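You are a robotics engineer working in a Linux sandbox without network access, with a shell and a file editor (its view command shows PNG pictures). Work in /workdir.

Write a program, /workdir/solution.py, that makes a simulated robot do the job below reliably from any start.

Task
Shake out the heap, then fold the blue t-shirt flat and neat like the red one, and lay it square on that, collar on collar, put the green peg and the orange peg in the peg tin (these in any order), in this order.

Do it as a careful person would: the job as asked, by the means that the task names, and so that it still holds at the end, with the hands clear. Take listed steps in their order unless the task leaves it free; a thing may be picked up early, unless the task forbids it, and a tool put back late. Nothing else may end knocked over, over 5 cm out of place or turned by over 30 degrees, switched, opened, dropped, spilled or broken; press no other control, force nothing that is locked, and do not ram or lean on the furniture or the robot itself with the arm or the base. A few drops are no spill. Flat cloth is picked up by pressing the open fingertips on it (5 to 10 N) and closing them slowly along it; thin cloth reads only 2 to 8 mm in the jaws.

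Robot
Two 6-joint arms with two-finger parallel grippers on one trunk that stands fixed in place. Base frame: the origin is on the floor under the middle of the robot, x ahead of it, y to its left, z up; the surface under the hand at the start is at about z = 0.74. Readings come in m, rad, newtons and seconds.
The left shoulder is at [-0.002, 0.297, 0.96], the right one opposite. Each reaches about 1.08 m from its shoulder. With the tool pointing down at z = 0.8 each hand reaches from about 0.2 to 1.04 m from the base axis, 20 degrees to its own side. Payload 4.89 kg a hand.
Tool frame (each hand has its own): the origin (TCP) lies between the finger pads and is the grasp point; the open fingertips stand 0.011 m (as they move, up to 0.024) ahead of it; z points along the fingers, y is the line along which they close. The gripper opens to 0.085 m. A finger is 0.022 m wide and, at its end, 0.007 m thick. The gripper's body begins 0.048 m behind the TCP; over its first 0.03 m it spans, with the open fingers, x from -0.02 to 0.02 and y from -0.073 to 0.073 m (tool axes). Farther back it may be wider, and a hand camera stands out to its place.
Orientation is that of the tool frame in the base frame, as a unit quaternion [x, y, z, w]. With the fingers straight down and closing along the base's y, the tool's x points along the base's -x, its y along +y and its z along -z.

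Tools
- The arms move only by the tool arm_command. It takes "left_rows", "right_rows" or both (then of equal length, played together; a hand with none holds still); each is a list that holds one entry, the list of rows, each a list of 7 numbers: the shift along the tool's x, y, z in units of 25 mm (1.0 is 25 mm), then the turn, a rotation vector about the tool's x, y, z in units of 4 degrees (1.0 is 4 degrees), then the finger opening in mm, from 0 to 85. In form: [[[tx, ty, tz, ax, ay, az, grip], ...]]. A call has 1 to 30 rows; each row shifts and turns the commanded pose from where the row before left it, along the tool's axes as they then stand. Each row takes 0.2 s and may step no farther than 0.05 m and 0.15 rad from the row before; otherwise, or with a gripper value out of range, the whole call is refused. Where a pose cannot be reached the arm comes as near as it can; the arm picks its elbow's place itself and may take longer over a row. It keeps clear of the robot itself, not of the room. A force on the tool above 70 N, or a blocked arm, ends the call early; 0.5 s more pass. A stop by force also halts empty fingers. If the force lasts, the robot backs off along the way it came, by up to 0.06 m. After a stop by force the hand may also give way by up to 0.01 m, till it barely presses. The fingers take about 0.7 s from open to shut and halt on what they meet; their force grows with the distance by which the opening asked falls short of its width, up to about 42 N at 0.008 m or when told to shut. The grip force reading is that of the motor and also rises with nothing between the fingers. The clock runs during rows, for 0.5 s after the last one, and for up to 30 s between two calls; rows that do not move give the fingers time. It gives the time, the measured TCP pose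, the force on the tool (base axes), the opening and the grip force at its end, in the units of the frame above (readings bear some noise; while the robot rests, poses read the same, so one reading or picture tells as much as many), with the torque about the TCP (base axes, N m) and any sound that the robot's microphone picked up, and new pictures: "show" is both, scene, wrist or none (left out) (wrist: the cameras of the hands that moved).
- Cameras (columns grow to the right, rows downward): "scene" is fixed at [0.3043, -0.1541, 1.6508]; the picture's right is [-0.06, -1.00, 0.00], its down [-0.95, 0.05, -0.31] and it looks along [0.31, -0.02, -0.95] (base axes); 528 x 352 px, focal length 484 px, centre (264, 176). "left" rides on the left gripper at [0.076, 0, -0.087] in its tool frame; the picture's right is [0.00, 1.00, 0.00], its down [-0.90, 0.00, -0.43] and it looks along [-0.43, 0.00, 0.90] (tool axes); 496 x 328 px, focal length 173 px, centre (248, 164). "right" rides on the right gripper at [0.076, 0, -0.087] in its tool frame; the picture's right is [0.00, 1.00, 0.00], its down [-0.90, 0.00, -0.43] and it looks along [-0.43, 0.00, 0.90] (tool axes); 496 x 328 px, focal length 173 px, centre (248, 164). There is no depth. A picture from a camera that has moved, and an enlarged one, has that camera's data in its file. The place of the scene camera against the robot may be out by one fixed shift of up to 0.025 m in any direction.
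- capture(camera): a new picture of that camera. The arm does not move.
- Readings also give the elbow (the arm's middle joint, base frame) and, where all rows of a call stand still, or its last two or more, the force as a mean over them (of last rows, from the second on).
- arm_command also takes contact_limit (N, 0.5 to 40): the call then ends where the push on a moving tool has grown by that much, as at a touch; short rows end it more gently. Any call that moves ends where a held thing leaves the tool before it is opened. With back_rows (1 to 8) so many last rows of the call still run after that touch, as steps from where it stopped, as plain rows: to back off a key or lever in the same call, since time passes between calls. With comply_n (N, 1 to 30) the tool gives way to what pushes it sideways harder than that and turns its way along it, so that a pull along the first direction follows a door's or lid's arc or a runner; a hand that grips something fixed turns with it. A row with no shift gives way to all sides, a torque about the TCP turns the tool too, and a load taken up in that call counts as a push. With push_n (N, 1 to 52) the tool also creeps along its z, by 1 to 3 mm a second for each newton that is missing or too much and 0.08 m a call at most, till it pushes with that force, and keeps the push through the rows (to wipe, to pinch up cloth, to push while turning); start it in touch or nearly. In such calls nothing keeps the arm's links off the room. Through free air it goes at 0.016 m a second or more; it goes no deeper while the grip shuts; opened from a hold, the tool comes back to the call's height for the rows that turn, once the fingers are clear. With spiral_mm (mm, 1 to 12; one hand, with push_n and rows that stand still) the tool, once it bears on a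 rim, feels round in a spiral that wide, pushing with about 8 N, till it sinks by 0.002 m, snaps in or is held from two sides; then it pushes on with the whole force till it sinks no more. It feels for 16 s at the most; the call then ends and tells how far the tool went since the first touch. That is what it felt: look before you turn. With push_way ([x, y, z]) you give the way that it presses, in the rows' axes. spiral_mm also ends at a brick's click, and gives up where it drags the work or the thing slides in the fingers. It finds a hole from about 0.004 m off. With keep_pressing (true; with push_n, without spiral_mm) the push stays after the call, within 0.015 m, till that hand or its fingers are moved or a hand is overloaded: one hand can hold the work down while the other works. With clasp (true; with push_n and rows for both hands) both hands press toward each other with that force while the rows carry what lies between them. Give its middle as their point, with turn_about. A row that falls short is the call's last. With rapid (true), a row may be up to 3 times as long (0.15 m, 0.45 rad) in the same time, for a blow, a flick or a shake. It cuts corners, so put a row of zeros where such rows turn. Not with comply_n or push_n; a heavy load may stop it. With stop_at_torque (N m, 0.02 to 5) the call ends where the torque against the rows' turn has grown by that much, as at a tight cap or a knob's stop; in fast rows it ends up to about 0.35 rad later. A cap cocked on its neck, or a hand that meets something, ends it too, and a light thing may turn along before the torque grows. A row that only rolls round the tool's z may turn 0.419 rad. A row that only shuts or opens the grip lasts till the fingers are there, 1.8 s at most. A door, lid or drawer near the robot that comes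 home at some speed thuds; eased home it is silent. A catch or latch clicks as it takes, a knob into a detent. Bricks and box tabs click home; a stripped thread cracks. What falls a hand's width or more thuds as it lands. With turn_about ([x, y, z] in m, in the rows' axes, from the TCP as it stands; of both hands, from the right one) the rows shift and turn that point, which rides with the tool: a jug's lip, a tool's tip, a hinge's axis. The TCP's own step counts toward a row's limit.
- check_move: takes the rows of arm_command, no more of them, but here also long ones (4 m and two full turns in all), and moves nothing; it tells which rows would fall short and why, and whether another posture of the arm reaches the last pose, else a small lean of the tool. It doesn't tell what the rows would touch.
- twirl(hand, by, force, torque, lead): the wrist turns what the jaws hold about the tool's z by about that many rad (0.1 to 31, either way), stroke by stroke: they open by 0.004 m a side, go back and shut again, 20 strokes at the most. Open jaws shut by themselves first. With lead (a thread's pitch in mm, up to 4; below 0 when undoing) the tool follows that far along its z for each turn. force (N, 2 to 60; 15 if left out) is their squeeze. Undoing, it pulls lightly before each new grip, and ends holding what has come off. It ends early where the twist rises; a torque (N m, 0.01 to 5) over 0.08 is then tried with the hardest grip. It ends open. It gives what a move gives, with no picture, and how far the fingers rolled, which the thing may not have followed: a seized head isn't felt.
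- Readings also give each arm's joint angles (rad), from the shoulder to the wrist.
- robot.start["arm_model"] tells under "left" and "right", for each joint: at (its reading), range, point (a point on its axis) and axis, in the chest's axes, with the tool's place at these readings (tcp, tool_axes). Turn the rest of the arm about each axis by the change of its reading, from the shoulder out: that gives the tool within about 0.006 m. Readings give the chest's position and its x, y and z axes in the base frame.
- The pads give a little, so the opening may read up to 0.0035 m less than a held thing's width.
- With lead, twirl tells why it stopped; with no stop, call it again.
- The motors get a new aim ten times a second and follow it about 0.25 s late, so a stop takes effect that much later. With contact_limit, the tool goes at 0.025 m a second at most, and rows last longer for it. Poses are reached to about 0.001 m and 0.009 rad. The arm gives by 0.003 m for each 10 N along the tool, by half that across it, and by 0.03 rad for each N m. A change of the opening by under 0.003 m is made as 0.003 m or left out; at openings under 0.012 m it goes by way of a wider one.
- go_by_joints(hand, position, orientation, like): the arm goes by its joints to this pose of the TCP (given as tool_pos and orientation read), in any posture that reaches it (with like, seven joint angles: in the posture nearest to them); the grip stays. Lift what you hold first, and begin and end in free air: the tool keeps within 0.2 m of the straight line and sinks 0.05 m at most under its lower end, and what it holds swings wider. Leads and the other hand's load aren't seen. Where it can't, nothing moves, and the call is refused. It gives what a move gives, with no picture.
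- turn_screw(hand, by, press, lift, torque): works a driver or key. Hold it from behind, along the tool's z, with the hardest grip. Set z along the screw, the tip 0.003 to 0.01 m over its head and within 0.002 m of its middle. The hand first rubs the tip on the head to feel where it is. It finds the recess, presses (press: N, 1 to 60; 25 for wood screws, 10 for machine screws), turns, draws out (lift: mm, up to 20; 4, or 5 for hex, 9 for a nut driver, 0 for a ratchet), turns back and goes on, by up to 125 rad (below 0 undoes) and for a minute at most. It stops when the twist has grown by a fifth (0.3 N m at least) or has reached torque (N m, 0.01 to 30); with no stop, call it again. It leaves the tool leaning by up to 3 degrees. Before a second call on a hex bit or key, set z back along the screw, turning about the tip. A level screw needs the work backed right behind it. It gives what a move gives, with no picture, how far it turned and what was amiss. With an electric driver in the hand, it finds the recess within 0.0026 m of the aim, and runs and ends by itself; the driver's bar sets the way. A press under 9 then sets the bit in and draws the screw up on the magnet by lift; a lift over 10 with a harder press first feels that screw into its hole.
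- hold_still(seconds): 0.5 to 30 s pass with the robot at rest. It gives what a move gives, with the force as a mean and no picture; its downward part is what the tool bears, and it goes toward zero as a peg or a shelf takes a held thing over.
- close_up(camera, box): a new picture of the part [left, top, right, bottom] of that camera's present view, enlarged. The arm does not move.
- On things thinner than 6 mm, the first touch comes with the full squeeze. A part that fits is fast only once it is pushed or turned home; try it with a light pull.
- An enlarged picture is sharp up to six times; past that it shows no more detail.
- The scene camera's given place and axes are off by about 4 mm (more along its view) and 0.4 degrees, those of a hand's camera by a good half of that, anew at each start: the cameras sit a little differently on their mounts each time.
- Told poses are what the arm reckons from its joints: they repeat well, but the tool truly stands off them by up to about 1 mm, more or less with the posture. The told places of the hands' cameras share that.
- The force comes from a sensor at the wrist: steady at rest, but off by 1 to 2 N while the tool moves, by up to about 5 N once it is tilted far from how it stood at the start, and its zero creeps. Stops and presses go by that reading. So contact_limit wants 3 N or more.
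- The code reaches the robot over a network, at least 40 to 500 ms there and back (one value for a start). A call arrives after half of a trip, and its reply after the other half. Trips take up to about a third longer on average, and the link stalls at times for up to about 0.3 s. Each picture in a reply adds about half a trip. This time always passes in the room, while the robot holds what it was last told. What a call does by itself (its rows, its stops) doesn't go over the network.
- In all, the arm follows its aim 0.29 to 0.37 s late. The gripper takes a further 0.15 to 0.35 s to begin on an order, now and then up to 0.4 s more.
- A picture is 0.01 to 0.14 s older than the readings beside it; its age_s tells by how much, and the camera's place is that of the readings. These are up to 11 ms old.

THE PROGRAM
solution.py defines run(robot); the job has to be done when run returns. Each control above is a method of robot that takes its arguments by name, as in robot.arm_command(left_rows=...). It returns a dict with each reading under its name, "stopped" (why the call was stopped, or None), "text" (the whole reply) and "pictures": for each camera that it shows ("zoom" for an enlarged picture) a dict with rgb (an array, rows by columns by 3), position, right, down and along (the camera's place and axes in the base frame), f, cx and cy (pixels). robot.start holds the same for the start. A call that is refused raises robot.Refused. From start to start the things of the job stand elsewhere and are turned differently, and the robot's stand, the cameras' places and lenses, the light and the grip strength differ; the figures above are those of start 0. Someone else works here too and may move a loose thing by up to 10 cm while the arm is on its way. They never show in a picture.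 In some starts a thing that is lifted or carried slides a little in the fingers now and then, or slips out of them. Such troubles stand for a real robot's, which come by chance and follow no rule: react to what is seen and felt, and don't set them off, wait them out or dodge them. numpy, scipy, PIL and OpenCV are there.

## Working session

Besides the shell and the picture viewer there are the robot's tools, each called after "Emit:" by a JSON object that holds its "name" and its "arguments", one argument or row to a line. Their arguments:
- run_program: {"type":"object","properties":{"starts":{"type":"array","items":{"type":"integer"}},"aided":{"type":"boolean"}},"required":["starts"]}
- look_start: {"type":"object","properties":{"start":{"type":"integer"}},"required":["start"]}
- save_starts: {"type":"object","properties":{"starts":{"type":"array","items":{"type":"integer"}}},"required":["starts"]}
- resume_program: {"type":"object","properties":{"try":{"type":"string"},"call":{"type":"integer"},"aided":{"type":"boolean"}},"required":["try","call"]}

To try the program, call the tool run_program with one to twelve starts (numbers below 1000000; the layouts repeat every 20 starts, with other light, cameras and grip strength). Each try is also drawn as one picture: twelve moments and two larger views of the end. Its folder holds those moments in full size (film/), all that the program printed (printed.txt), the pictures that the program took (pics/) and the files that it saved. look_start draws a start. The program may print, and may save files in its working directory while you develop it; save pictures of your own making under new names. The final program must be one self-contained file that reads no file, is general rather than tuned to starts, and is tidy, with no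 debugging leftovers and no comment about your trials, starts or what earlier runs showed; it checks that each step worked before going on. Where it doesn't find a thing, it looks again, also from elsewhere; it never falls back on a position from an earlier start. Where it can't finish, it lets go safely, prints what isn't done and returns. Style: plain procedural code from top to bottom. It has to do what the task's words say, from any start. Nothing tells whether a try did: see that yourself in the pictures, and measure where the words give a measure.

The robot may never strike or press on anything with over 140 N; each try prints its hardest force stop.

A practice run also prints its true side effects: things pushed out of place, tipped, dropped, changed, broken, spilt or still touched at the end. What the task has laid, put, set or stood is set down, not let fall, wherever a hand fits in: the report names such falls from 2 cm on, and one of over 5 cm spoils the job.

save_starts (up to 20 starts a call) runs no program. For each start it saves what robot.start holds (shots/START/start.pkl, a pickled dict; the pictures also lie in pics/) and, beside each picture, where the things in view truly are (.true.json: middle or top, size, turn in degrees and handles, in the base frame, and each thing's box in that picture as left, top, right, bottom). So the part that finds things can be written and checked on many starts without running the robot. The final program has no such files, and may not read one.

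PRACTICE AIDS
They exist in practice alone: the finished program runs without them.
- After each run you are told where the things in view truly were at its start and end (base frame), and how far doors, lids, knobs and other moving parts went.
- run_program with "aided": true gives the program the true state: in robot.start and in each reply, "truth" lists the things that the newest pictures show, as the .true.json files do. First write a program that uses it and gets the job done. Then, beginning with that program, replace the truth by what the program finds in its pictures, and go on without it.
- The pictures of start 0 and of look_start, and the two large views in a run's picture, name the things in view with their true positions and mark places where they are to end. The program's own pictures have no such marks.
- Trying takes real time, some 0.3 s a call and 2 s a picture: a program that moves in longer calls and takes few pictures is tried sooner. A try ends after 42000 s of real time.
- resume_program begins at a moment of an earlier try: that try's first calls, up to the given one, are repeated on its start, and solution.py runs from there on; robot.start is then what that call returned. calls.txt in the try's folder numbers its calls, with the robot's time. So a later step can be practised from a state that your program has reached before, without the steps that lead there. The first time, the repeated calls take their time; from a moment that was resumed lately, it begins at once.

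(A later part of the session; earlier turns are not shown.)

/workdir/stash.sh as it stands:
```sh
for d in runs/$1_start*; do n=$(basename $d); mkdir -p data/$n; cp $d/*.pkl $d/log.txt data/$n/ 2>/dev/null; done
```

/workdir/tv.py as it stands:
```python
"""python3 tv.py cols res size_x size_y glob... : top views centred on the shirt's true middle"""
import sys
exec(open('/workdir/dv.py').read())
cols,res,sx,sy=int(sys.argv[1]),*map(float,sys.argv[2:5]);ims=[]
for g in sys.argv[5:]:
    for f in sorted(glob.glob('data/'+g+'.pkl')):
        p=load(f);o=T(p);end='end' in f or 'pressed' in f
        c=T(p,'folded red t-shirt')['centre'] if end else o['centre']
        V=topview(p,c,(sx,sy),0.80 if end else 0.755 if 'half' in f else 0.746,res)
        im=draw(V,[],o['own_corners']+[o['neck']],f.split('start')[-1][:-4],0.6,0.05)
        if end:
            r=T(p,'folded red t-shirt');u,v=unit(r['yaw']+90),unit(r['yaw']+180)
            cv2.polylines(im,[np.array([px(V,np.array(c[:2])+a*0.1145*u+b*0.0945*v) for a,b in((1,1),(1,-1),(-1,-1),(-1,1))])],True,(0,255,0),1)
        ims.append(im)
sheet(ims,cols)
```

Emit:
{"name": "run_program", "arguments": {
  "starts": [310,301,316,313,309,306,307,303,311,319,317,300],
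  "aided": true
}}

```text
start 310: the program ran to its end; ended at 312 s after 111 calls; force stops 0; side effects: none; picture: runs/012_start310/film.png
truly, at the start (base frame, m): blue t-shirt middle [0.483, -0.269, 0.773], its own corners (two of the hem, then the upper outer ends) [[0.411, -0.276, 0.741], [0.47, -0.264, 0.741], [0.536, -0.365, 0.741], [0.439, -0.188, 0.741]], the middle of its top edge [0.556, -0.273, 0.742], 19% lying open; green peg middle [0.545, 0.051, 0.748], turned -10.0 degrees; peg tin top [0.555, 0.185, 0.744], turned -90.0 degrees; orange peg middle [0.555, 0.097, 0.748], turned 8.0 degrees; blue rag middle [0.617, 0.392, 0.841], its own corners [[0.73, 0.303, 0.841], [0.708, 0.499, 0.841], [0.511, 0.478, 0.841], [0.533, 0.282, 0.841]], 100% lying open; peg tin middle [0.555, 0.185, 0.757], turned -90.0 degrees; bean jug middle [0.804, 0.378, 0.896], turned -70.0 degrees; wicker basket middle [0.727, 0.118, 0.77], turned -86.0 degrees; folded red t-shirt middle [0.351, 0.117, 0.771], turned -87.0 degrees; folded cream t-shirt middle [0.361, 0.123, 0.75], turned -90.0 degrees; spice mill leaflet middle [0.37, 0.475, 0.84], turned -90.0 degrees; coffee tray leaflet middle [0.849, -0.285, 0.873], turned -90.0 degrees
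truly, at the end (base frame, m): blue t-shirt middle [0.34, 0.117, 0.795], its own corners (two of the hem, then the upper outer ends) [[0.422, 0.154, 0.799], [0.403, 0.093, 0.794], [0.373, 0.14, 0.8], [0.379, 0.095, 0.801]], the middle of its top edge [0.451, 0.125, 0.783], 29% lying open; green peg middle [0.572, 0.178, 0.752], turned 92.0 degrees; peg tin top [0.555, 0.184, 0.744], turned -90.0 degrees; orange peg middle [0.547, 0.181, 0.752], turned 92.0 degrees; blue rag middle [0.617, 0.392, 0.841], its own corners [[0.73, 0.303, 0.841], [0.708, 0.499, 0.841], [0.511, 0.478, 0.841], [0.533, 0.282, 0.841]], 100% lying open; wicker basket middle [0.727, 0.118, 0.77], turned -86.0 degrees; peg tin middle [0.555, 0.184, 0.757], turned -90.0 degrees; bean jug middle [0.804, 0.378, 0.896], turned -70.0 degrees; spice mill leaflet middle [0.37, 0.475, 0.84], turned -90.0 degrees; folded red t-shirt middle [0.351, 0.117, 0.771], turned -87.0 degrees; folded cream t-shirt middle [0.361, 0.123, 0.75], turned -90.0 degrees; dry crust middle [0.796, 0.684, 0.855], turned -58.0 degrees; crust dish middle [0.82, 0.7, 0.852], turned 90.0 degrees
Done: folding and stacking the blue t-shirt.
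Done: putting the green peg in the tin.
Done: putting the orange peg in the tin.

start 301: the program ran to its end; ended at 364 s after 122 calls; force stops 0; side effects: none; picture: runs/012_start301/film.png
truly, at the start (base frame, m): blue t-shirt middle [0.483, -0.319, 0.773], its own corners (two of the hem, then the upper outer ends) [[0.411, -0.326, 0.741], [0.47, -0.314, 0.741], [0.536, -0.415, 0.741], [0.439, -0.238, 0.741]], the middle of its top edge [0.556, -0.323, 0.742], 19% lying open; green peg middle [0.579, -0.01, 0.748], turned -17.0 degrees; peg tin top [0.555, 0.135, 0.744], turned -90.0 degrees; orange peg middle [0.564, 0.035, 0.748], turned 3.0 degrees; coffee tray leaflet middle [0.849, -0.335, 0.873], turned -90.0 degrees; peg tin middle [0.555, 0.135, 0.757], turned -90.0 degrees; blue rag middle [0.617, 0.342, 0.841], its own corners [[0.73, 0.253, 0.841], [0.708, 0.449, 0.841], [0.511, 0.428, 0.841], [0.533, 0.232, 0.841]], 100% lying open; folded red t-shirt middle [0.35, 0.056, 0.771], turned -91.0 degrees; folded cream t-shirt middle [0.36, 0.058, 0.75], turned -94.0 degrees; wicker basket middle [0.768, 0.052, 0.77], turned -105.0 degrees; bean jug middle [0.804, 0.328, 0.896], turned -70.0 degrees
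truly, at the end (base frame, m): blue t-shirt middle [0.337, 0.061, 0.793], its own corners (two of the hem, then the upper outer ends) [[0.404, 0.077, 0.788], [0.411, 0.015, 0.793], [0.375, 0.106, 0.791], [0.381, 0.036, 0.792]], the middle of its top edge [0.455, 0.069, 0.783], 29% lying open; green peg middle [0.569, 0.132, 0.752], turned 89.0 degrees; peg tin top [0.556, 0.136, 0.744], turned -91.0 degrees; orange peg middle [0.548, 0.132, 0.752], turned 89.0 degrees; peg tin middle [0.556, 0.136, 0.757], turned -91.0 degrees; blue rag middle [0.617, 0.342, 0.841], its own corners [[0.73, 0.253, 0.841], [0.708, 0.449, 0.841], [0.511, 0.428, 0.841], [0.533, 0.232, 0.841]], 100% lying open; wicker basket middle [0.768, 0.052, 0.77], turned -105.0 degrees; spice mill leaflet middle [0.37, 0.425, 0.84], turned -90.0 degrees; bean jug middle [0.804, 0.328, 0.896], turned -70.0 degrees; folded red t-shirt middle [0.35, 0.056, 0.771], turned -91.0 degrees; folded cream t-shirt middle [0.36, 0.058, 0.75], turned -94.0 degrees; crust dish middle [0.82, 0.65, 0.852], turned 90.0 degrees
Done: folding and stacking the blue t-shirt.
Done: putting the green peg in the tin.
Done: putting the orange peg in the tin.

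start 316: the program ran to its end; ended at 294 s after 112 calls; force stops 0; side effects: none; picture: runs/012_start316/film.png
truly, at the start (base frame, m): blue t-shirt middle [0.483, -0.369, 0.773], its own corners (two of the hem, then the upper outer ends) [[0.411, -0.376, 0.741], [0.47, -0.364, 0.741], [0.536, -0.465, 0.741], [0.439, -0.288, 0.741]], the middle of its top edge [0.556, -0.373, 0.742], 19% lying open; green peg middle [0.56, -0.072, 0.748], turned 91.0 degrees; peg tin top [0.555, 0.085, 0.744], turned -90.0 degrees; orange peg middle [0.558, -0.002, 0.748], turned 8.0 degrees; peg tin middle [0.555, 0.085, 0.757], turned -90.0 degrees; blue rag middle [0.617, 0.292, 0.841], its own corners [[0.73, 0.203, 0.841], [0.708, 0.399, 0.841], [0.511, 0.378, 0.841], [0.533, 0.182, 0.841]], 100% lying open; wicker basket middle [0.724, 0.021, 0.77], turned -95.0 degrees; folded red t-shirt middle [0.356, -0.001, 0.771], turned -84.0 degrees; bean jug middle [0.804, 0.278, 0.896], turned -70.0 degrees; folded cream t-shirt middle [0.368, 0.007, 0.75], turned -87.0 degrees; coffee tray leaflet middle [0.849, -0.385, 0.873], turned -90.0 degrees; filter lid middle [0.52, -0.763, 0.855], turned -90.0 degrees; drip filter middle [0.52, -0.763, 0.823], turned -90.0 degrees; spice mill leaflet middle [0.37, 0.375, 0.84], turned -90.0 degrees
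truly, at the end (base frame, m): blue t-shirt middle [0.353, -0.005, 0.796], its own corners (two of the hem, then the upper outer ends) [[0.43, 0.041, 0.788], [0.434, -0.044, 0.795], [0.373, 0.007, 0.795], [0.385, -0.026, 0.802]], the middle of its top edge [0.461, 0.014, 0.783], 29% lying open; green peg middle [0.57, 0.086, 0.752], turned 95.0 degrees; peg tin top [0.554, 0.086, 0.744], turned -90.0 degrees; orange peg middle [0.546, 0.084, 0.752], turned 93.0 degrees; wicker basket middle [0.724, 0.021, 0.77], turned -95.0 degrees; peg tin middle [0.554, 0.086, 0.757], turned -90.0 degrees; blue rag middle [0.617, 0.292, 0.841], its own corners [[0.73, 0.203, 0.841], [0.708, 0.399, 0.841], [0.511, 0.378, 0.841], [0.533, 0.182, 0.841]], 100% lying open; spice mill leaflet middle [0.37, 0.375, 0.84], turned -90.0 degrees; bean jug middle [0.804, 0.278, 0.896], turned -70.0 degrees; folded red t-shirt middle [0.356, -0.001, 0.771], turned -84.0 degrees; folded cream t-shirt middle [0.368, 0.007, 0.75], turned -87.0 degrees; crust dish middle [0.82, 0.6, 0.852], turned 90.0 degrees
Done: folding and stacking the blue t-shirt.
Done: putting the green peg in the tin.
Done: putting the orange peg in the tin.

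start 313: the program ran to its end; ended at 295 s after 112 calls; force stops 0; side effects: none; picture: runs/012_start313/film.png
truly, at the start (base frame, m): blue t-shirt middle [0.483, -0.419, 0.773], its own corners (two of the hem, then the upper outer ends) [[0.411, -0.426, 0.741], [0.471, -0.413, 0.741], [0.536, -0.514, 0.741], [0.44, -0.338, 0.741]], the middle of its top edge [0.556, -0.423, 0.742], 19% lying open; green peg middle [0.555, -0.133, 0.748], turned -38.0 degrees; peg tin top [0.57, 0.033, 0.744], turned -84.0 degrees; orange peg middle [0.554, -0.055, 0.748], turned 2.0 degrees; peg tin middle [0.57, 0.033, 0.757], turned -84.0 degrees; wicker basket middle [0.74, -0.026, 0.77], turned -92.0 degrees; folded red t-shirt middle [0.355, -0.054, 0.771], turned -92.0 degrees; blue rag middle [0.617, 0.242, 0.841], its own corners [[0.73, 0.153, 0.841], [0.708, 0.349, 0.841], [0.511, 0.328, 0.841], [0.533, 0.132, 0.841]], 100% lying open; folded cream t-shirt middle [0.365, -0.053, 0.75], turned -95.0 degrees; coffee tray leaflet middle [0.849, -0.435, 0.873], turned -90.0 degrees; bean jug middle [0.804, 0.228, 0.896], turned -70.0 degrees; filter lid middle [0.52, -0.813, 0.855], turned -90.0 degrees; drip filter middle [0.52, -0.813, 0.823], turned -90.0 degrees; enamel cup middle [0.511, -0.809, 0.775], turned 160.0 degrees; spice mill leaflet middle [0.37, 0.325, 0.84], turned -90.0 degrees
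truly, at the end (base frame, m): blue t-shirt middle [0.343, -0.054, 0.795], its own corners (two of the hem, then the upper outer ends) [[0.42, -0.016, 0.796], [0.434, -0.099, 0.788], [0.37, -0.054, 0.795], [0.379, -0.088, 0.806]], the middle of its top edge [0.451, -0.032, 0.783], 28% lying open; green peg middle [0.578, 0.031, 0.752], turned 96.0 degrees; peg tin top [0.57, 0.033, 0.744], turned -84.0 degrees; orange peg middle [0.557, 0.031, 0.752], turned 93.0 degrees; peg tin middle [0.57, 0.033, 0.757], turned -84.0 degrees; wicker basket middle [0.74, -0.026, 0.77], turned -92.0 degrees; blue rag middle [0.617, 0.242, 0.841], its own corners [[0.73, 0.153, 0.841], [0.708, 0.349, 0.841], [0.511, 0.328, 0.841], [0.533, 0.132, 0.841]], 100% lying open; spice mill leaflet middle [0.37, 0.325, 0.84], turned -90.0 degrees; bean jug middle [0.804, 0.228, 0.896], turned -70.0 degrees; folded red t-shirt middle [0.355, -0.054, 0.771], turned -92.0 degrees; crust dish middle [0.82, 0.55, 0.852], turned 90.0 degrees; folded cream t-shirt middle [0.365, -0.053, 0.75], turned -95.0 degrees
Done: folding and stacking the blue t-shirt.
Done: putting the green peg in the tin.
Done: putting the orange peg in the tin.

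start 309: the program ran to its end; ended at 485 s after 155 calls; force stops 0; side effects: none; picture: runs/012_start309/film.png
truly, at the start (base frame, m): blue t-shirt middle [0.533, -0.419, 0.773], its own corners (two of the hem, then the upper outer ends) [[0.461, -0.426, 0.741], [0.52, -0.414, 0.741], [0.586, -0.515, 0.741], [0.489, -0.338, 0.741]], the middle of its top edge [0.606, -0.423, 0.742], 19% lying open; green peg middle [0.656, -0.099, 0.748], turned 6.0 degrees; peg tin top [0.605, 0.035, 0.744], turned -90.0 degrees; orange peg middle [0.617, -0.055, 0.748], turned -7.0 degrees; peg tin middle [0.605, 0.035, 0.757], turned -90.0 degrees; folded red t-shirt middle [0.414, -0.053, 0.771], turned -85.0 degrees; blue rag middle [0.667, 0.242, 0.841], its own corners [[0.78, 0.153, 0.841], [0.758, 0.349, 0.841], [0.561, 0.328, 0.841], [0.583, 0.132, 0.841]], 100% lying open; folded cream t-shirt middle [0.426, -0.045, 0.75], turned -87.0 degrees; wicker basket middle [0.813, -0.037, 0.77], turned -90.0 degrees; bean jug middle [0.854, 0.228, 0.896], turned -70.0 degrees; spice mill leaflet middle [0.42, 0.325, 0.84], turned -90.0 degrees; coffee tray leaflet middle [0.899, -0.435, 0.873], turned -90.0 degrees
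truly, at the end (base frame, m): blue t-shirt middle [0.501, -0.418, 0.746], its own corners (two of the hem, then the upper outer ends) [[0.713, -0.248, 0.748], [0.723, -0.56, 0.742], [0.39, -0.652, 0.744], [0.377, -0.21, 0.741]], the middle of its top edge [0.343, -0.444, 0.742], 88% lying open; green peg middle [0.656, -0.099, 0.748], turned 6.0 degrees; peg tin top [0.605, 0.035, 0.744], turned -90.0 degrees; orange peg middle [0.617, -0.055, 0.748], turned -7.0 degrees; folded red t-shirt middle [0.414, -0.053, 0.771], turned -85.0 degrees; folded cream t-shirt middle [0.426, -0.045, 0.75], turned -87.0 degrees; drip filter middle [0.57, -0.813, 0.823], turned -90.0 degrees; enamel cup middle [0.561, -0.81, 0.775], turned 160.0 degrees; walnut tray middle [0.465, -0.865, 0.749], turned -90.0 degrees; peg tin middle [0.605, 0.035, 0.757], turned -90.0 degrees
While folding the t-shirt in half, TEST.
While folding the t-shirt in half, a move was stopped: stopped in row 16 (left hand): the arm was blocked (arm near the other arm); the commanded pose is now the measured one.
While folding the t-shirt in half, an arm fell short of its goal.
While letting go, an arm fell short of its goal.
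While working on the t-shirt, it could not be folded in half.
While spreading the t-shirt, a move was stopped: stopped in row 10 (right hand): the held thing left the tool; the commanded pose is now the measured one.
While spreading the t-shirt, the cloth slipped out of the fingers.
test over

start 306: the program ran to its end; ended at 502 s after 144 calls; force stops 0; side effects: none; picture: runs/012_start306/film.png
truly, at the start (base frame, m): blue t-shirt middle [0.533, -0.319, 0.773], its own corners (two of the hem, then the upper outer ends) [[0.461, -0.326, 0.741], [0.52, -0.314, 0.741], [0.586, -0.415, 0.741], [0.489, -0.238, 0.741]], the middle of its top edge [0.606, -0.323, 0.742], 19% lying open; green peg middle [0.64, -0.022, 0.748], turned -3.0 degrees; peg tin top [0.605, 0.135, 0.744], turned -90.0 degrees; orange peg middle [0.647, 0.046, 0.748], turned 6.0 degrees; blue rag middle [0.667, 0.342, 0.841], its own corners [[0.78, 0.253, 0.841], [0.758, 0.449, 0.841], [0.561, 0.428, 0.841], [0.583, 0.232, 0.841]], 100% lying open; peg tin middle [0.605, 0.135, 0.757], turned -90.0 degrees; filter lid middle [0.57, -0.713, 0.855], turned -90.0 degrees; folded red t-shirt middle [0.409, 0.037, 0.771], turned -82.0 degrees; folded cream t-shirt middle [0.42, 0.047, 0.75], turned -84.0 degrees; drip filter middle [0.57, -0.713, 0.823], turned -90.0 degrees; spice mill leaflet middle [0.42, 0.425, 0.84], turned -90.0 degrees; bean jug middle [0.854, 0.328, 0.896], turned -70.0 degrees; enamel cup middle [0.561, -0.71, 0.775], turned 160.0 degrees; coffee tray leaflet middle [0.899, -0.335, 0.873], turned -90.0 degrees
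truly, at the end (base frame, m): blue t-shirt middle [0.579, -0.349, 0.748], its own corners (two of the hem, then the upper outer ends) [[0.491, -0.408, 0.754], [0.615, -0.473, 0.751], [0.398, -0.475, 0.75], [0.682, -0.103, 0.75]], the middle of its top edge [0.466, -0.223, 0.742], 59% lying open; green peg middle [0.64, -0.022, 0.748], turned -3.0 degrees; peg tin top [0.605, 0.135, 0.744], turned -90.0 degrees; orange peg middle [0.647, 0.046, 0.748], turned 6.0 degrees; drip filter middle [0.57, -0.713, 0.823], turned -90.0 degrees; enamel cup middle [0.561, -0.71, 0.775], turned 160.0 degrees; wicker basket middle [0.829, 0.066, 0.77], turned -90.0 degrees; peg tin middle [0.605, 0.135, 0.757], turned -90.0 degrees; checked napkin middle [0.786, -0.773, 0.76], its own corners [[0.792, -0.65, 0.753], [0.783, -0.755, 0.74], [0.744, -0.888, 0.741], [0.834, -0.757, 0.756]], 24% lying open; folded red t-shirt middle [0.409, 0.037, 0.771], turned -82.0 degrees; folded cream t-shirt middle [0.42, 0.047, 0.75], turned -84.0 degrees; coffee tray leaflet middle [0.899, -0.335, 0.873], turned -90.0 degrees; walnut tray middle [0.465, -0.765, 0.749], turned -90.0 degrees; blue rag middle [0.667, 0.342, 0.841], its own corners [[0.78, 0.253, 0.841], [0.758, 0.449, 0.841], [0.561, 0.428, 0.841], [0.583, 0.232, 0.841]], 100% lying open
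While carrying the t-shirt, TEST.
While working on the t-shirt, it came unfolded.
test over

start 307: the program ran to its end; ended at 477 s after 143 calls; force stops 0; side effects: none; picture: runs/012_start307/film.png
truly, at the start (base frame, m): blue t-shirt middle [0.533, -0.369, 0.773], its own corners (two of the hem, then the upper outer ends) [[0.461, -0.376, 0.741], [0.521, -0.363, 0.741], [0.586, -0.464, 0.741], [0.49, -0.288, 0.741]], the middle of its top edge [0.606, -0.373, 0.742], 19% lying open; green peg middle [0.612, -0.057, 0.748], turned 3.0 degrees; peg tin top [0.605, 0.085, 0.744], turned -90.0 degrees; orange peg middle [0.612, -0.004, 0.748], turned 11.0 degrees; peg tin middle [0.605, 0.085, 0.757], turned -90.0 degrees; folded red t-shirt middle [0.412, 0.018, 0.771], turned -93.0 degrees; blue rag middle [0.667, 0.292, 0.841], its own corners [[0.78, 0.203, 0.841], [0.758, 0.399, 0.841], [0.561, 0.378, 0.841], [0.583, 0.182, 0.841]], 100% lying open; folded cream t-shirt middle [0.422, 0.017, 0.75], turned -96.0 degrees; filter lid middle [0.57, -0.763, 0.855], turned -90.0 degrees; wicker basket middle [0.803, -0.005, 0.77], turned -103.0 degrees; drip filter middle [0.57, -0.763, 0.823], turned -90.0 degrees; spice mill leaflet middle [0.42, 0.375, 0.84], turned -90.0 degrees; bean jug middle [0.854, 0.278, 0.896], turned -70.0 degrees; enamel cup middle [0.561, -0.759, 0.775], turned 160.0 degrees; coffee tray leaflet middle [0.899, -0.385, 0.873], turned -90.0 degrees
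truly, at the end (base frame, m): blue t-shirt middle [0.532, -0.352, 0.748], its own corners (two of the hem, then the upper outer ends) [[0.432, -0.137, 0.751], [0.621, -0.31, 0.748], [0.418, -0.58, 0.753], [0.642, -0.237, 0.741]], the middle of its top edge [0.634, -0.482, 0.742], 56% lying open; green peg middle [0.612, -0.057, 0.748], turned 3.0 degrees; peg tin top [0.605, 0.085, 0.744], turned -90.0 degrees; orange peg middle [0.612, -0.004, 0.748], turned 11.0 degrees; folded red t-shirt middle [0.412, 0.018, 0.771], turned -93.0 degrees; folded cream t-shirt middle [0.422, 0.017, 0.75], turned -96.0 degrees; drip filter middle [0.57, -0.763, 0.823], turned -90.0 degrees; enamel cup middle [0.561, -0.759, 0.775], turned 160.0 degrees; walnut tray middle [0.465, -0.815, 0.749], turned -90.0 degrees; peg tin middle [0.605, 0.085, 0.757], turned -90.0 degrees; wicker basket middle [0.803, -0.005, 0.77], turned -103.0 degrees; checked napkin middle [0.787, -0.822, 0.76], its own corners [[0.792, -0.7, 0.753], [0.783, -0.805, 0.74], [0.745, -0.937, 0.741], [0.834, -0.807, 0.756]], 24% lying open
While working on the t-shirt, the bundle came out untidy.
test over

start 303: the program ran to its end; ended at 253 s after 84 calls; force stops 0; side effects: none; picture: runs/012_start303/film.png
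truly, at the start (base frame, m): blue t-shirt middle [0.477, -0.331, 0.773], its own corners (two of the hem, then the upper outer ends) [[0.549, -0.324, 0.741], [0.49, -0.336, 0.741], [0.424, -0.235, 0.741], [0.521, -0.412, 0.741]], the middle of its top edge [0.404, -0.327, 0.742], 19% lying open; green peg middle [0.57, 0.001, 0.748], turned 0.0 degrees; peg tin top [0.555, 0.135, 0.744], turned -90.0 degrees; orange peg middle [0.555, 0.047, 0.748], turned 8.0 degrees; blue rag middle [0.617, 0.342, 0.841], its own corners [[0.73, 0.253, 0.841], [0.708, 0.449, 0.841], [0.511, 0.428, 0.841], [0.533, 0.232, 0.841]], 100% lying open; bean jug middle [0.804, 0.328, 0.896], turned -70.0 degrees; peg tin middle [0.555, 0.135, 0.757], turned -90.0 degrees; coffee tray leaflet middle [0.849, -0.335, 0.873], turned -90.0 degrees; wicker basket middle [0.764, 0.033, 0.77], turned -95.0 degrees; spice mill leaflet middle [0.37, 0.425, 0.84], turned -90.0 degrees; folded red t-shirt middle [0.363, 0.067, 0.771], turned -89.0 degrees; folded cream t-shirt middle [0.373, 0.07, 0.75], turned -92.0 degrees
truly, at the end (base frame, m): blue t-shirt middle [0.354, 0.074, 0.796], its own corners (two of the hem, then the upper outer ends) [[0.416, 0.123, 0.792], [0.436, 0.062, 0.795], [0.369, 0.101, 0.799], [0.401, 0.095, 0.795]], the middle of its top edge [0.467, 0.052, 0.783], 28% lying open; green peg middle [0.57, 0.001, 0.748], turned 0.0 degrees; peg tin top [0.555, 0.135, 0.744], turned -90.0 degrees; orange peg middle [0.555, 0.047, 0.748], turned 8.0 degrees; spice mill leaflet middle [0.37, 0.425, 0.84], turned -90.0 degrees; blue rag middle [0.617, 0.342, 0.841], its own corners [[0.73, 0.253, 0.841], [0.708, 0.449, 0.841], [0.511, 0.428, 0.841], [0.533, 0.232, 0.841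]], 100% lying open; bean jug middle [0.804, 0.328, 0.896], turned -70.0 degrees; folded cream t-shirt middle [0.373, 0.07, 0.75], turned -92.0 degrees; peg tin middle [0.555, 0.135, 0.757], turned -90.0 degrees; crust dish middle [0.82, 0.65, 0.852], turned 90.0 degrees
Done: folding and stacking the blue t-shirt.
test over

start 311: the program ran to its end; ended at 286 s after 89 calls; force stops 0; side effects: none; picture: runs/012_start311/film.png
truly, at the start (base frame, m): blue t-shirt middle [0.477, -0.331, 0.773], its own corners (two of the hem, then the upper outer ends) [[0.549, -0.324, 0.741], [0.49, -0.336, 0.741], [0.424, -0.235, 0.741], [0.521, -0.412, 0.741]], the middle of its top edge [0.404, -0.327, 0.742], 19% lying open; green peg middle [0.562, -0.013, 0.748], turned -17.0 degrees; peg tin top [0.555, 0.135, 0.744], turned -90.0 degrees; orange peg middle [0.566, 0.045, 0.748], turned 21.0 degrees; bean jug middle [0.804, 0.328, 0.896], turned -70.0 degrees; blue rag middle [0.617, 0.342, 0.841], its own corners [[0.73, 0.253, 0.841], [0.708, 0.449, 0.841], [0.511, 0.428, 0.841], [0.533, 0.232, 0.841]], 100% lying open; peg tin middle [0.555, 0.135, 0.757], turned -90.0 degrees; wicker basket middle [0.756, 0.04, 0.77], turned -97.0 degrees; coffee tray leaflet middle [0.849, -0.335, 0.873], turned -90.0 degrees; filter lid middle [0.52, -0.713, 0.855], turned -90.0 degrees; drip filter middle [0.52, -0.713, 0.823], turned -90.0 degrees; spice mill leaflet middle [0.37, 0.425, 0.84], turned -90.0 degrees; folded red t-shirt middle [0.358, 0.083, 0.771], turned -87.0 degrees; folded cream t-shirt middle [0.369, 0.088, 0.75], turned -90.0 degrees; enamel cup middle [0.511, -0.71, 0.775], turned 160.0 degrees; coffee mill drawer middle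 [1.033, 0.42, 0.872], slid to 0.0 (shut 0.0, open 0.07)
truly, at the end (base frame, m): blue t-shirt middle [0.345, 0.084, 0.795], its own corners (two of the hem, then the upper outer ends) [[0.434, 0.124, 0.792], [0.423, 0.041, 0.8], [0.369, 0.11, 0.786], [0.391, 0.073, 0.797]], the middle of its top edge [0.449, 0.093, 0.784], 29% lying open; green peg middle [0.562, -0.013, 0.748], turned -17.0 degrees; peg tin top [0.555, 0.135, 0.744], turned -90.0 degrees; orange peg middle [0.566, 0.045, 0.748], turned 21.0 degrees; spice mill leaflet middle [0.37, 0.425, 0.84], turned -90.0 degrees; blue rag middle [0.617, 0.342, 0.841], its own corners [[0.73, 0.253, 0.841], [0.708, 0.449, 0.841], [0.511, 0.428, 0.841], [0.533, 0.232, 0.841]], 100% lying open; folded red t-shirt middle [0.357, 0.083, 0.771], turned -87.0 degrees; bean jug middle [0.804, 0.328, 0.896], turned -70.0 degrees; folded cream t-shirt middle [0.369, 0.088, 0.75], turned -90.0 degrees; peg tin middle [0.555, 0.135, 0.757], turned -90.0 degrees; dry crust middle [0.796, 0.634, 0.855], turned -58.0 degrees; crust dish middle [0.82, 0.65, 0.852], turned 90.0 degrees
truly, parts that move: coffee mill drawer slides from 0 (shut) to 70 (open) mm: 0 at the start, 0 to 0 on the way, 0 at the end
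Done: folding and stacking the blue t-shirt.
test over

start 319: the program ran to its end; ended at 479 s after 144 calls; force stops 0; side effects: none; picture: runs/012_start319/film.png
truly, at the start (base frame, m): blue t-shirt middle [0.527, -0.431, 0.773], its own corners (two of the hem, then the upper outer ends) [[0.599, -0.424, 0.741], [0.54, -0.436, 0.741], [0.475, -0.335, 0.741], [0.571, -0.511, 0.741]], the middle of its top edge [0.454, -0.427, 0.742], 19% lying open; green peg middle [0.601, -0.124, 0.748], turned -21.0 degrees; peg tin top [0.605, 0.035, 0.744], turned -90.0 degrees; orange peg middle [0.59, -0.063, 0.748], turned 21.0 degrees; folded red t-shirt middle [0.398, -0.041, 0.771], turned -89.0 degrees; folded cream t-shirt middle [0.408, -0.037, 0.75], turned -91.0 degrees; filter lid middle [0.57, -0.813, 0.855], turned -90.0 degrees; peg tin middle [0.605, 0.035, 0.757], turned -90.0 degrees; drip filter middle [0.57, -0.813, 0.823], turned -90.0 degrees; blue rag middle [0.667, 0.242, 0.841], its own corners [[0.78, 0.153, 0.841], [0.758, 0.349, 0.841], [0.561, 0.328, 0.841], [0.583, 0.132, 0.841]], 100% lying open; enamel cup middle [0.561, -0.809, 0.775], turned 160.0 degrees; spice mill leaflet middle [0.42, 0.325, 0.84], turned -90.0 degrees; coffee tray leaflet middle [0.899, -0.435, 0.873], turned -90.0 degrees
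truly, at the end (base frame, m): blue t-shirt middle [0.513, -0.375, 0.748], its own corners (two of the hem, then the upper outer ends) [[0.421, -0.631, 0.742], [0.67, -0.539, 0.742], [0.629, -0.194, 0.746], [0.594, -0.318, 0.75]], the middle of its top edge [0.41, -0.197, 0.772], 61% lying open; green peg middle [0.601, -0.124, 0.748], turned -21.0 degrees; peg tin top [0.605, 0.035, 0.744], turned -90.0 degrees; orange peg middle [0.59, -0.063, 0.748], turned 21.0 degrees; folded red t-shirt middle [0.398, -0.041, 0.771], turned -89.0 degrees; folded cream t-shirt middle [0.408, -0.037, 0.75], turned -91.0 degrees; drip filter middle [0.57, -0.813, 0.823], turned -90.0 degrees; enamel cup middle [0.561, -0.809, 0.775], turned 160.0 degrees; walnut tray middle [0.465, -0.865, 0.749], turned -90.0 degrees; peg tin middle [0.605, 0.035, 0.757], turned -90.0 degrees; wicker basket middle [0.809, -0.042, 0.77], turned -96.0 degrees; checked napkin middle [0.787, -0.872, 0.76], its own corners [[0.792, -0.75, 0.753], [0.783, -0.855, 0.74], [0.745, -0.987, 0.741], [0.834, -0.857, 0.756]], 24% lying open
While working on the t-shirt, the bundle came out untidy.
test over

start 317: the program ran to its end; ended at 250 s after 83 calls; force stops 0; side effects: none; picture: runs/012_start317/film.png
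truly, at the start (base frame, m): blue t-shirt middle [0.577, -0.481, 0.773], its own corners (two of the hem, then the upper outer ends) [[0.649, -0.474, 0.741], [0.59, -0.486, 0.741], [0.525, -0.385, 0.741], [0.621, -0.561, 0.741]], the middle of its top edge [0.504, -0.477, 0.742], 19% lying open; green peg middle [0.663, -0.177, 0.748], turned -12.0 degrees; peg tin top [0.655, -0.015, 0.744], turned -90.0 degrees; orange peg middle [0.686, -0.116, 0.748], turned 17.0 degrees; folded red t-shirt middle [0.462, -0.071, 0.771], turned -95.0 degrees; peg tin middle [0.655, -0.015, 0.757], turned -90.0 degrees; blue rag middle [0.717, 0.192, 0.841], its own corners [[0.83, 0.103, 0.841], [0.808, 0.299, 0.841], [0.611, 0.278, 0.841], [0.633, 0.082, 0.841]], 100% lying open; folded cream t-shirt middle [0.472, -0.073, 0.75], turned -98.0 degrees; spice mill leaflet middle [0.47, 0.275, 0.84], turned -90.0 degrees; bean jug middle [0.904, 0.178, 0.896], turned -70.0 degrees; wicker basket middle [0.851, -0.086, 0.77], turned -90.0 degrees; filter lid middle [0.62, -0.863, 0.855], turned -90.0 degrees; coffee tray leaflet middle [0.949, -0.485, 0.873], turned -90.0 degrees; drip filter middle [0.62, -0.863, 0.823], turned -90.0 degrees
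truly, at the end (base frame, m): blue t-shirt middle [0.451, -0.07, 0.795], its own corners (two of the hem, then the upper outer ends) [[0.523, -0.032, 0.789], [0.512, -0.127, 0.793], [0.481, -0.171, 0.801], [0.51, -0.094, 0.792]], the middle of its top edge [0.572, -0.072, 0.783], 29% lying open; green peg middle [0.663, -0.177, 0.748], turned -12.0 degrees; peg tin top [0.655, -0.015, 0.744], turned -90.0 degrees; orange peg middle [0.686, -0.116, 0.748], turned 17.0 degrees; spice mill leaflet middle [0.47, 0.275, 0.84], turned -90.0 degrees; folded red t-shirt middle [0.462, -0.071, 0.771], turned -95.0 degrees; folded cream t-shirt middle [0.472, -0.073, 0.75], turned -98.0 degrees; blue rag middle [0.717, 0.192, 0.841], its own corners [[0.83, 0.103, 0.841], [0.808, 0.299, 0.841], [0.611, 0.278, 0.841], [0.633, 0.082, 0.841]], 100% lying open; peg tin middle [0.655, -0.015, 0.757], turned -90.0 degrees; dry crust middle [0.896, 0.485, 0.855], turned -57.0 degrees
Done: folding and stacking the blue t-shirt.
test over

start 300: the program ran to its end; ended at 296 s after 89 calls; force stops 0; side effects: none; picture: runs/012_start300/film.png
truly, at the start (base frame, m): blue t-shirt middle [0.577, -0.431, 0.773], its own corners (two of the hem, then the upper outer ends) [[0.649, -0.424, 0.741], [0.59, -0.436, 0.741], [0.525, -0.335, 0.741], [0.621, -0.511, 0.741]], the middle of its top edge [0.504, -0.427, 0.742], 19% lying open; green peg middle [0.656, -0.099, 0.748], turned -2.0 degrees; peg tin top [0.655, 0.035, 0.744], turned -90.0 degrees; orange peg middle [0.691, -0.059, 0.748], turned 5.0 degrees; folded red t-shirt middle [0.456, -0.006, 0.771], turned -89.0 degrees; peg tin middle [0.655, 0.035, 0.757], turned -90.0 degrees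; folded cream t-shirt middle [0.466, -0.002, 0.75], turned -91.0 degrees; blue rag middle [0.717, 0.242, 0.841], its own corners [[0.83, 0.153, 0.841], [0.808, 0.349, 0.841], [0.611, 0.328, 0.841], [0.633, 0.132, 0.841]], 100% lying open; filter lid middle [0.62, -0.813, 0.855], turned -90.0 degrees; spice mill leaflet middle [0.47, 0.325, 0.84], turned -90.0 degrees; drip filter middle [0.62, -0.813, 0.823], turned -90.0 degrees; enamel cup middle [0.611, -0.809, 0.775], turned 160.0 degrees; coffee tray leaflet middle [0.949, -0.435, 0.873], turned -90.0 degrees; bean jug middle [0.904, 0.228, 0.896], turned -70.0 degrees; wicker basket middle [0.86, -0.04, 0.77], turned -90.0 degrees
truly, at the end (base frame, m): blue t-shirt middle [0.449, -0.008, 0.795], its own corners (two of the hem, then the upper outer ends) [[0.52, 0.039, 0.798], [0.52, -0.031, 0.791], [0.49, 0.008, 0.794], [0.498, -0.028, 0.803]], the middle of its top edge [0.562, -0.003, 0.783], 30% lying open; green peg middle [0.656, -0.099, 0.748], turned -2.0 degrees; peg tin top [0.655, 0.035, 0.744], turned -90.0 degrees; orange peg middle [0.691, -0.059, 0.748], turned 5.0 degrees; spice mill leaflet middle [0.47, 0.325, 0.84], turned -90.0 degrees; blue rag middle [0.717, 0.242, 0.841], its own corners [[0.83, 0.153, 0.841], [0.808, 0.349, 0.841], [0.611, 0.328, 0.841], [0.633, 0.132, 0.841]], 100% lying open; peg tin middle [0.655, 0.035, 0.757], turned -90.0 degrees; dry crust middle [0.896, 0.535, 0.855], turned -57.0 degrees
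Done: folding and stacking the blue t-shirt.
test over
```

```bash
cd /workdir; sh stash.sh 012; python3 meas.py 012 2>&1 | tail -50; python3 tv.py 4 0.0008 0.33 0.33 'data/012_start*/k*_end.pkl'
```

```text
300 strip  w [174 178 176 172 164] neck [13  5] len 440 hd -1
300 bundle w [179 180 177 162] neck [221   1] len 232 exc 1 askew -3 top 0.781
300 END    l [ 81  88  95 101] r [ -93  -97 -102 -103] neck [106   1] x [-115   98] y [-100  105] top 0.813 lowest corner 0.785
301 strip  w [166 174 176 182 180] neck [14 -2] len 446 hd 1
301 bundle w [182 183 183 161] neck [224  12] len 236 exc 2 askew 3 top 0.774
301 END    l [ 93  96 103 101] r [-85 -94 -95 -83] neck [105  15] x [-117  111] y [-86 101] top 0.813 lowest corner 0.781
303 strip  w [182 182 178 176 172] neck [ 17 -16] len 444 hd 0
303 bundle w [181 184 184 175] neck [208  -6] len 226 exc 1 askew 5 top 0.79
303 END    l [ 96 100 107 110] r [-81 -84 -92 -94] neck [104 -17] x [-107   98] y [-97 104] top 0.819 lowest corner 0.788
306 strip  w [174 180 180 182 184] neck [12  8] len 438 hd 0
306 bundle w [180 188 186 168] neck [222  10] len 234 exc 1 askew 0 top 0.776
307 strip  w [182 186 182 182 174] neck [ 15 -12] len 446 hd 1
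307 bundle w [177 179 173 171] neck [213   9] len 236 exc 9 askew 2 top 0.791
310 strip  w [180 186 184 178 158] neck [11  1] len 444 hd 0
310 bundle w [186 183 183 173] neck [216   3] len 227 exc 3 askew 2 top 0.775
310 END    l [ 89  93 100 100] r [-93 -95 -98 -99] neck [100   3] x [-108  100] y [-95 103] top 0.814 lowest corner 0.79
311 strip  w [178 187 183 185 176] neck [ 13 -12] len 447 hd 3
311 bundle w [180 186 188 183] neck [217   2] len 230 exc 2 askew 2 top 0.778
311 END    l [ 93 104 109 114] r [-88 -94 -94 -93] neck [92  5] x [-111  100] y [-93 115] top 0.814 lowest corner 0.786
313 strip  w [178 184 182 186 182] neck [18  4] len 448 hd 2
313 bundle w [185 189 189 176] neck [217   7] len 232 exc 1 askew -3 top 0.781
313 END    l [ 86  92 106 103] r [-95 -96 -94 -90] neck [95 25] x [-115  106] y [-95 109] top 0.816 lowest corner 0.779
316 strip  w [170 176 174 176 174] neck [16  7] len 448 hd 1
316 bundle w [179 180 173 161] neck [219  14] len 229 exc 4 askew 0 top 0.78
316 END    l [86 89 90 93] r [ -93  -95  -99 -102] neck [106   4] x [-103  106] y [-97  90] top 0.819 lowest corner 0.788
317 strip  w [181 183 183 185 185] neck [10  2] len 446 hd 5
317 bundle w [185 182 188 166] neck [221  11] len 237 exc 10 askew 1 top 0.777
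317 END    l [ 90  93 101 103] r [ -96 -101 -104  -88] neck [110   9] x [-108  108] y [-91 108] top 0.818 lowest corner 0.787
319 strip  w [173 177 177 177 171] neck [15  1] len 448 hd 5
319 bundle w [191 224 256 201] neck [226  56] len 242 exc 31 askew 5 top 0.795Traceback (most recent call last):
  File "/workdir/tv.py", line 15, in <module>
    sheet(ims,cols)
    ~~~~~^^^^^^^^^^
  File "<string>", line 26, in sheet
ValueError: max() iterable argument is empty
```

View /workdir/v/a.png

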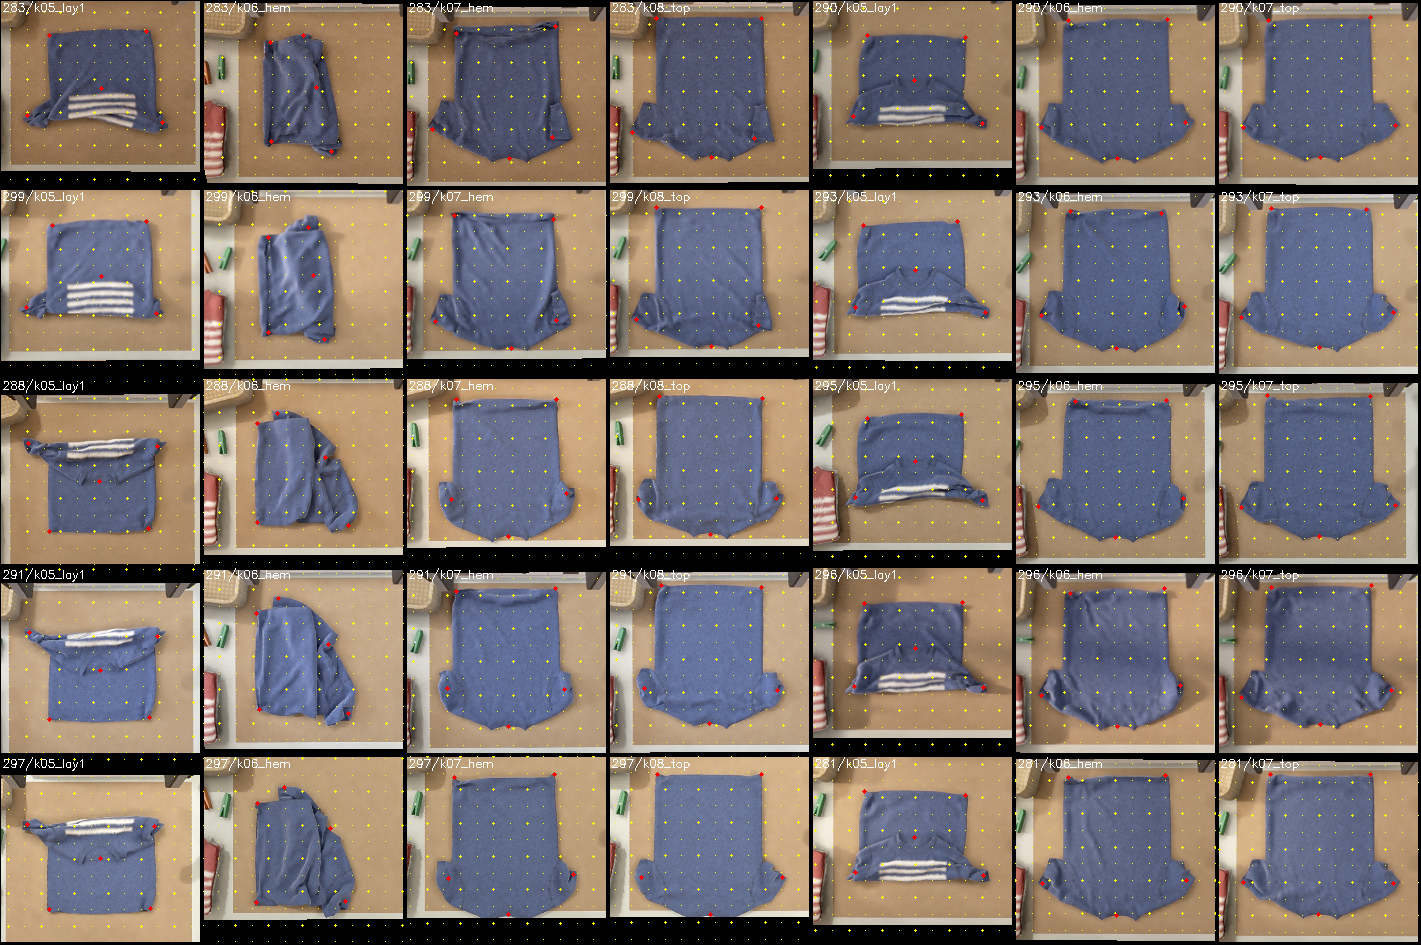

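```bash
cd /workdir; cat tv.py; cat pv.py; cat dv.py; ls data/012_start319
```

```text
"""python3 tv.py cols res size_x size_y glob... : top views centred on the shirt's true middle"""
import sys
exec(open('/workdir/dv.py').read())
cols,res,sx,sy=int(sys.argv[1]),*map(float,sys.argv[2:5]);ims=[]
for g in sys.argv[5:]:
    for f in sorted(glob.glob('data/'+g+'.pkl')):
        p=load(f);o=T(p);end='end' in f or 'pressed' in f
        c=T(p,'folded red t-shirt')['centre'] if end else o['centre']
        V=topview(p,c,(sx,sy),0.80 if end else 0.755 if 'half' in f else 0.746,res)
        im=draw(V,[],o['own_corners']+[o['neck']],f.split('start')[-1][:-4],0.6,0.05)
        if end:
            r=T(p,'folded red t-shirt');u,v=unit(r['yaw']+90),unit(r['yaw']+180)
            cv2.polylines(im,[np.array([px(V,np.array(c[:2])+a*0.1145*u+b*0.0945*v) for a,b in((1,1),(1,-1),(-1,-1),(-1,1))])],True,(0,255,0),1)
        ims.append(im)
sheet(ims,cols)
"""python3 pv.py cols scale file... : raw pictures side by side"""
import sys,pickle,cv2,numpy as np,glob
cols,scale=int(sys.argv[1]),float(sys.argv[2]);ims=[]
for g in sys.argv[3:]:
    for f in sorted(glob.glob(g)):
        im=np.ascontiguousarray(pickle.load(open(f,'rb'))['rgb']);im=cv2.resize(im,(int(496*scale),int(328*scale)),interpolation=cv2.INTER_AREA if scale<1 else cv2.INTER_CUBIC)
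        cv2.putText(im,f.split('start')[-1][:-4],(2,12),0,0.4,(255,255,0),1);ims.append(im)
while len(ims)%cols:ims.append(ims[0]*0)
cv2.imwrite('v/a.png',np.vstack([np.hstack(ims[i:i+cols]) for i in range(0,len(ims),cols)])[...,::-1])
import pickle,glob,numpy as np,cv2
np.set_printoptions(precision=3,suppress=True,linewidth=200)
exec(open('src/a_move.py').read()+open('src/b_see.py').read())
def load(f): return pickle.load(open(f,'rb'))
def T(p,name='blue t-shirt'): return next((o for o in p['truth'] or [] if o['name']==name and 'centre' in o),None)
def topview(p,c,size,z=0.744,res=0.002): return top_view(p,np.array(c[:2],float),size,z,res)
def getmat(f):
    import os
    p=load(sorted(glob.glob(os.path.dirname(f)+'/k01*'))[0]);return find_mat(topview(p,(0.55,-0.38),(0.8,0.95),TABLE,0.003))
def px(V,q): return (int(round((V['xy'][0,0,1]-q[1])/V['cell'])),int(round((V['xy'][0,0,0]-q[0])/V['cell'])))
def draw(V,masks=(),pts=(),text='',gamma=0.7,grid=0):
    im=np.ascontiguousarray(np.clip(255*(V['rgb']/255)**gamma,0,255).astype(np.uint8));im[~V['seen']]=0
    if grid:
        for x in np.arange(0,1,grid):
            for y in np.arange(-1,1,grid):cv2.circle(im,px(V,(x,y)),1 if round(x*100)%10==0 and round(y*100)%10==0 else 0,(255,255,0),-1)
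    for m,c in zip(masks,[(0,255,0),(255,0,255),(0,255,255)]):
        if m.dtype!=bool:
            k=np.zeros(V['seen'].shape,bool);ij=np.round((V['xy'][0,0]-m)/V['cell']).astype(int);k[ij[:,0],ij[:,1]]=1;m=k
        cv2.drawContours(im,cv2.findContours(m.astype(np.uint8),cv2.RETR_LIST,cv2.CHAIN_APPROX_NONE)[0],-1,c,1)
    for q in pts:cv2.circle(im,px(V,q),2,(255,0,0),-1)
    for i,t in enumerate(text.split('\n')):cv2.putText(im,t,(2,11+12*i),0,0.38,(255,255,255),1)
    return im
def rect(im,V,frame,l,w,c=(0,255,0)):
    cv2.polylines(im,[np.array([px(V,from_frame(frame,a*l/2,b*w/2)) for a,b in((1,1),(1,-1),(-1,-1),(-1,1))])],True,c,1)
def sheet(ims,cols,f='v/a.png'):
    H,W=max(i.shape[0] for i in ims),max(i.shape[1] for i in ims)
    ims=[np.pad(i,((0,H-i.shape[0]+2),(0,W-i.shape[1]+2),(0,0))) for i in ims]
    while len(ims)%cols:ims.append(ims[0]*0)
    cv2.imwrite(f,np.vstack([np.hstack(ims[i:i+cols]) for i in range(0,len(ims),cols)])[...,::-1])
k01_mat.pkl
k02_look.pkl
k03_look.pkl
k04_scene.pkl
k05_lay1.pkl
k06_hem.pkl
k07_hem.pkl
k08_top.pkl
k09_sleeve.pkl
k10_sleeve.pkl
k11_corner.pkl
k12_half.pkl
k13_letgo.pkl
k14_scene.pkl
k15_lay1.pkl
k16_scene.pkl
k17_lay1.pkl
k18_scene.pkl
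k19_lay1.pkl
k20_hem.pkl
k21_hem.pkl
k22_hem.pkl
k23_scene.pkl
k24_lay1.pkl
k25_scene.pkl
log.txt
```

```bash
cd /workdir; python3 tv.py 4 0.0009 0.31 0.31 '012_start*/k*_end'; cp v/a.png v/b.png; python3 pv.py 4 0.7 'data/012_start*/k*_oend.pkl'
```

```text
(no output)
```

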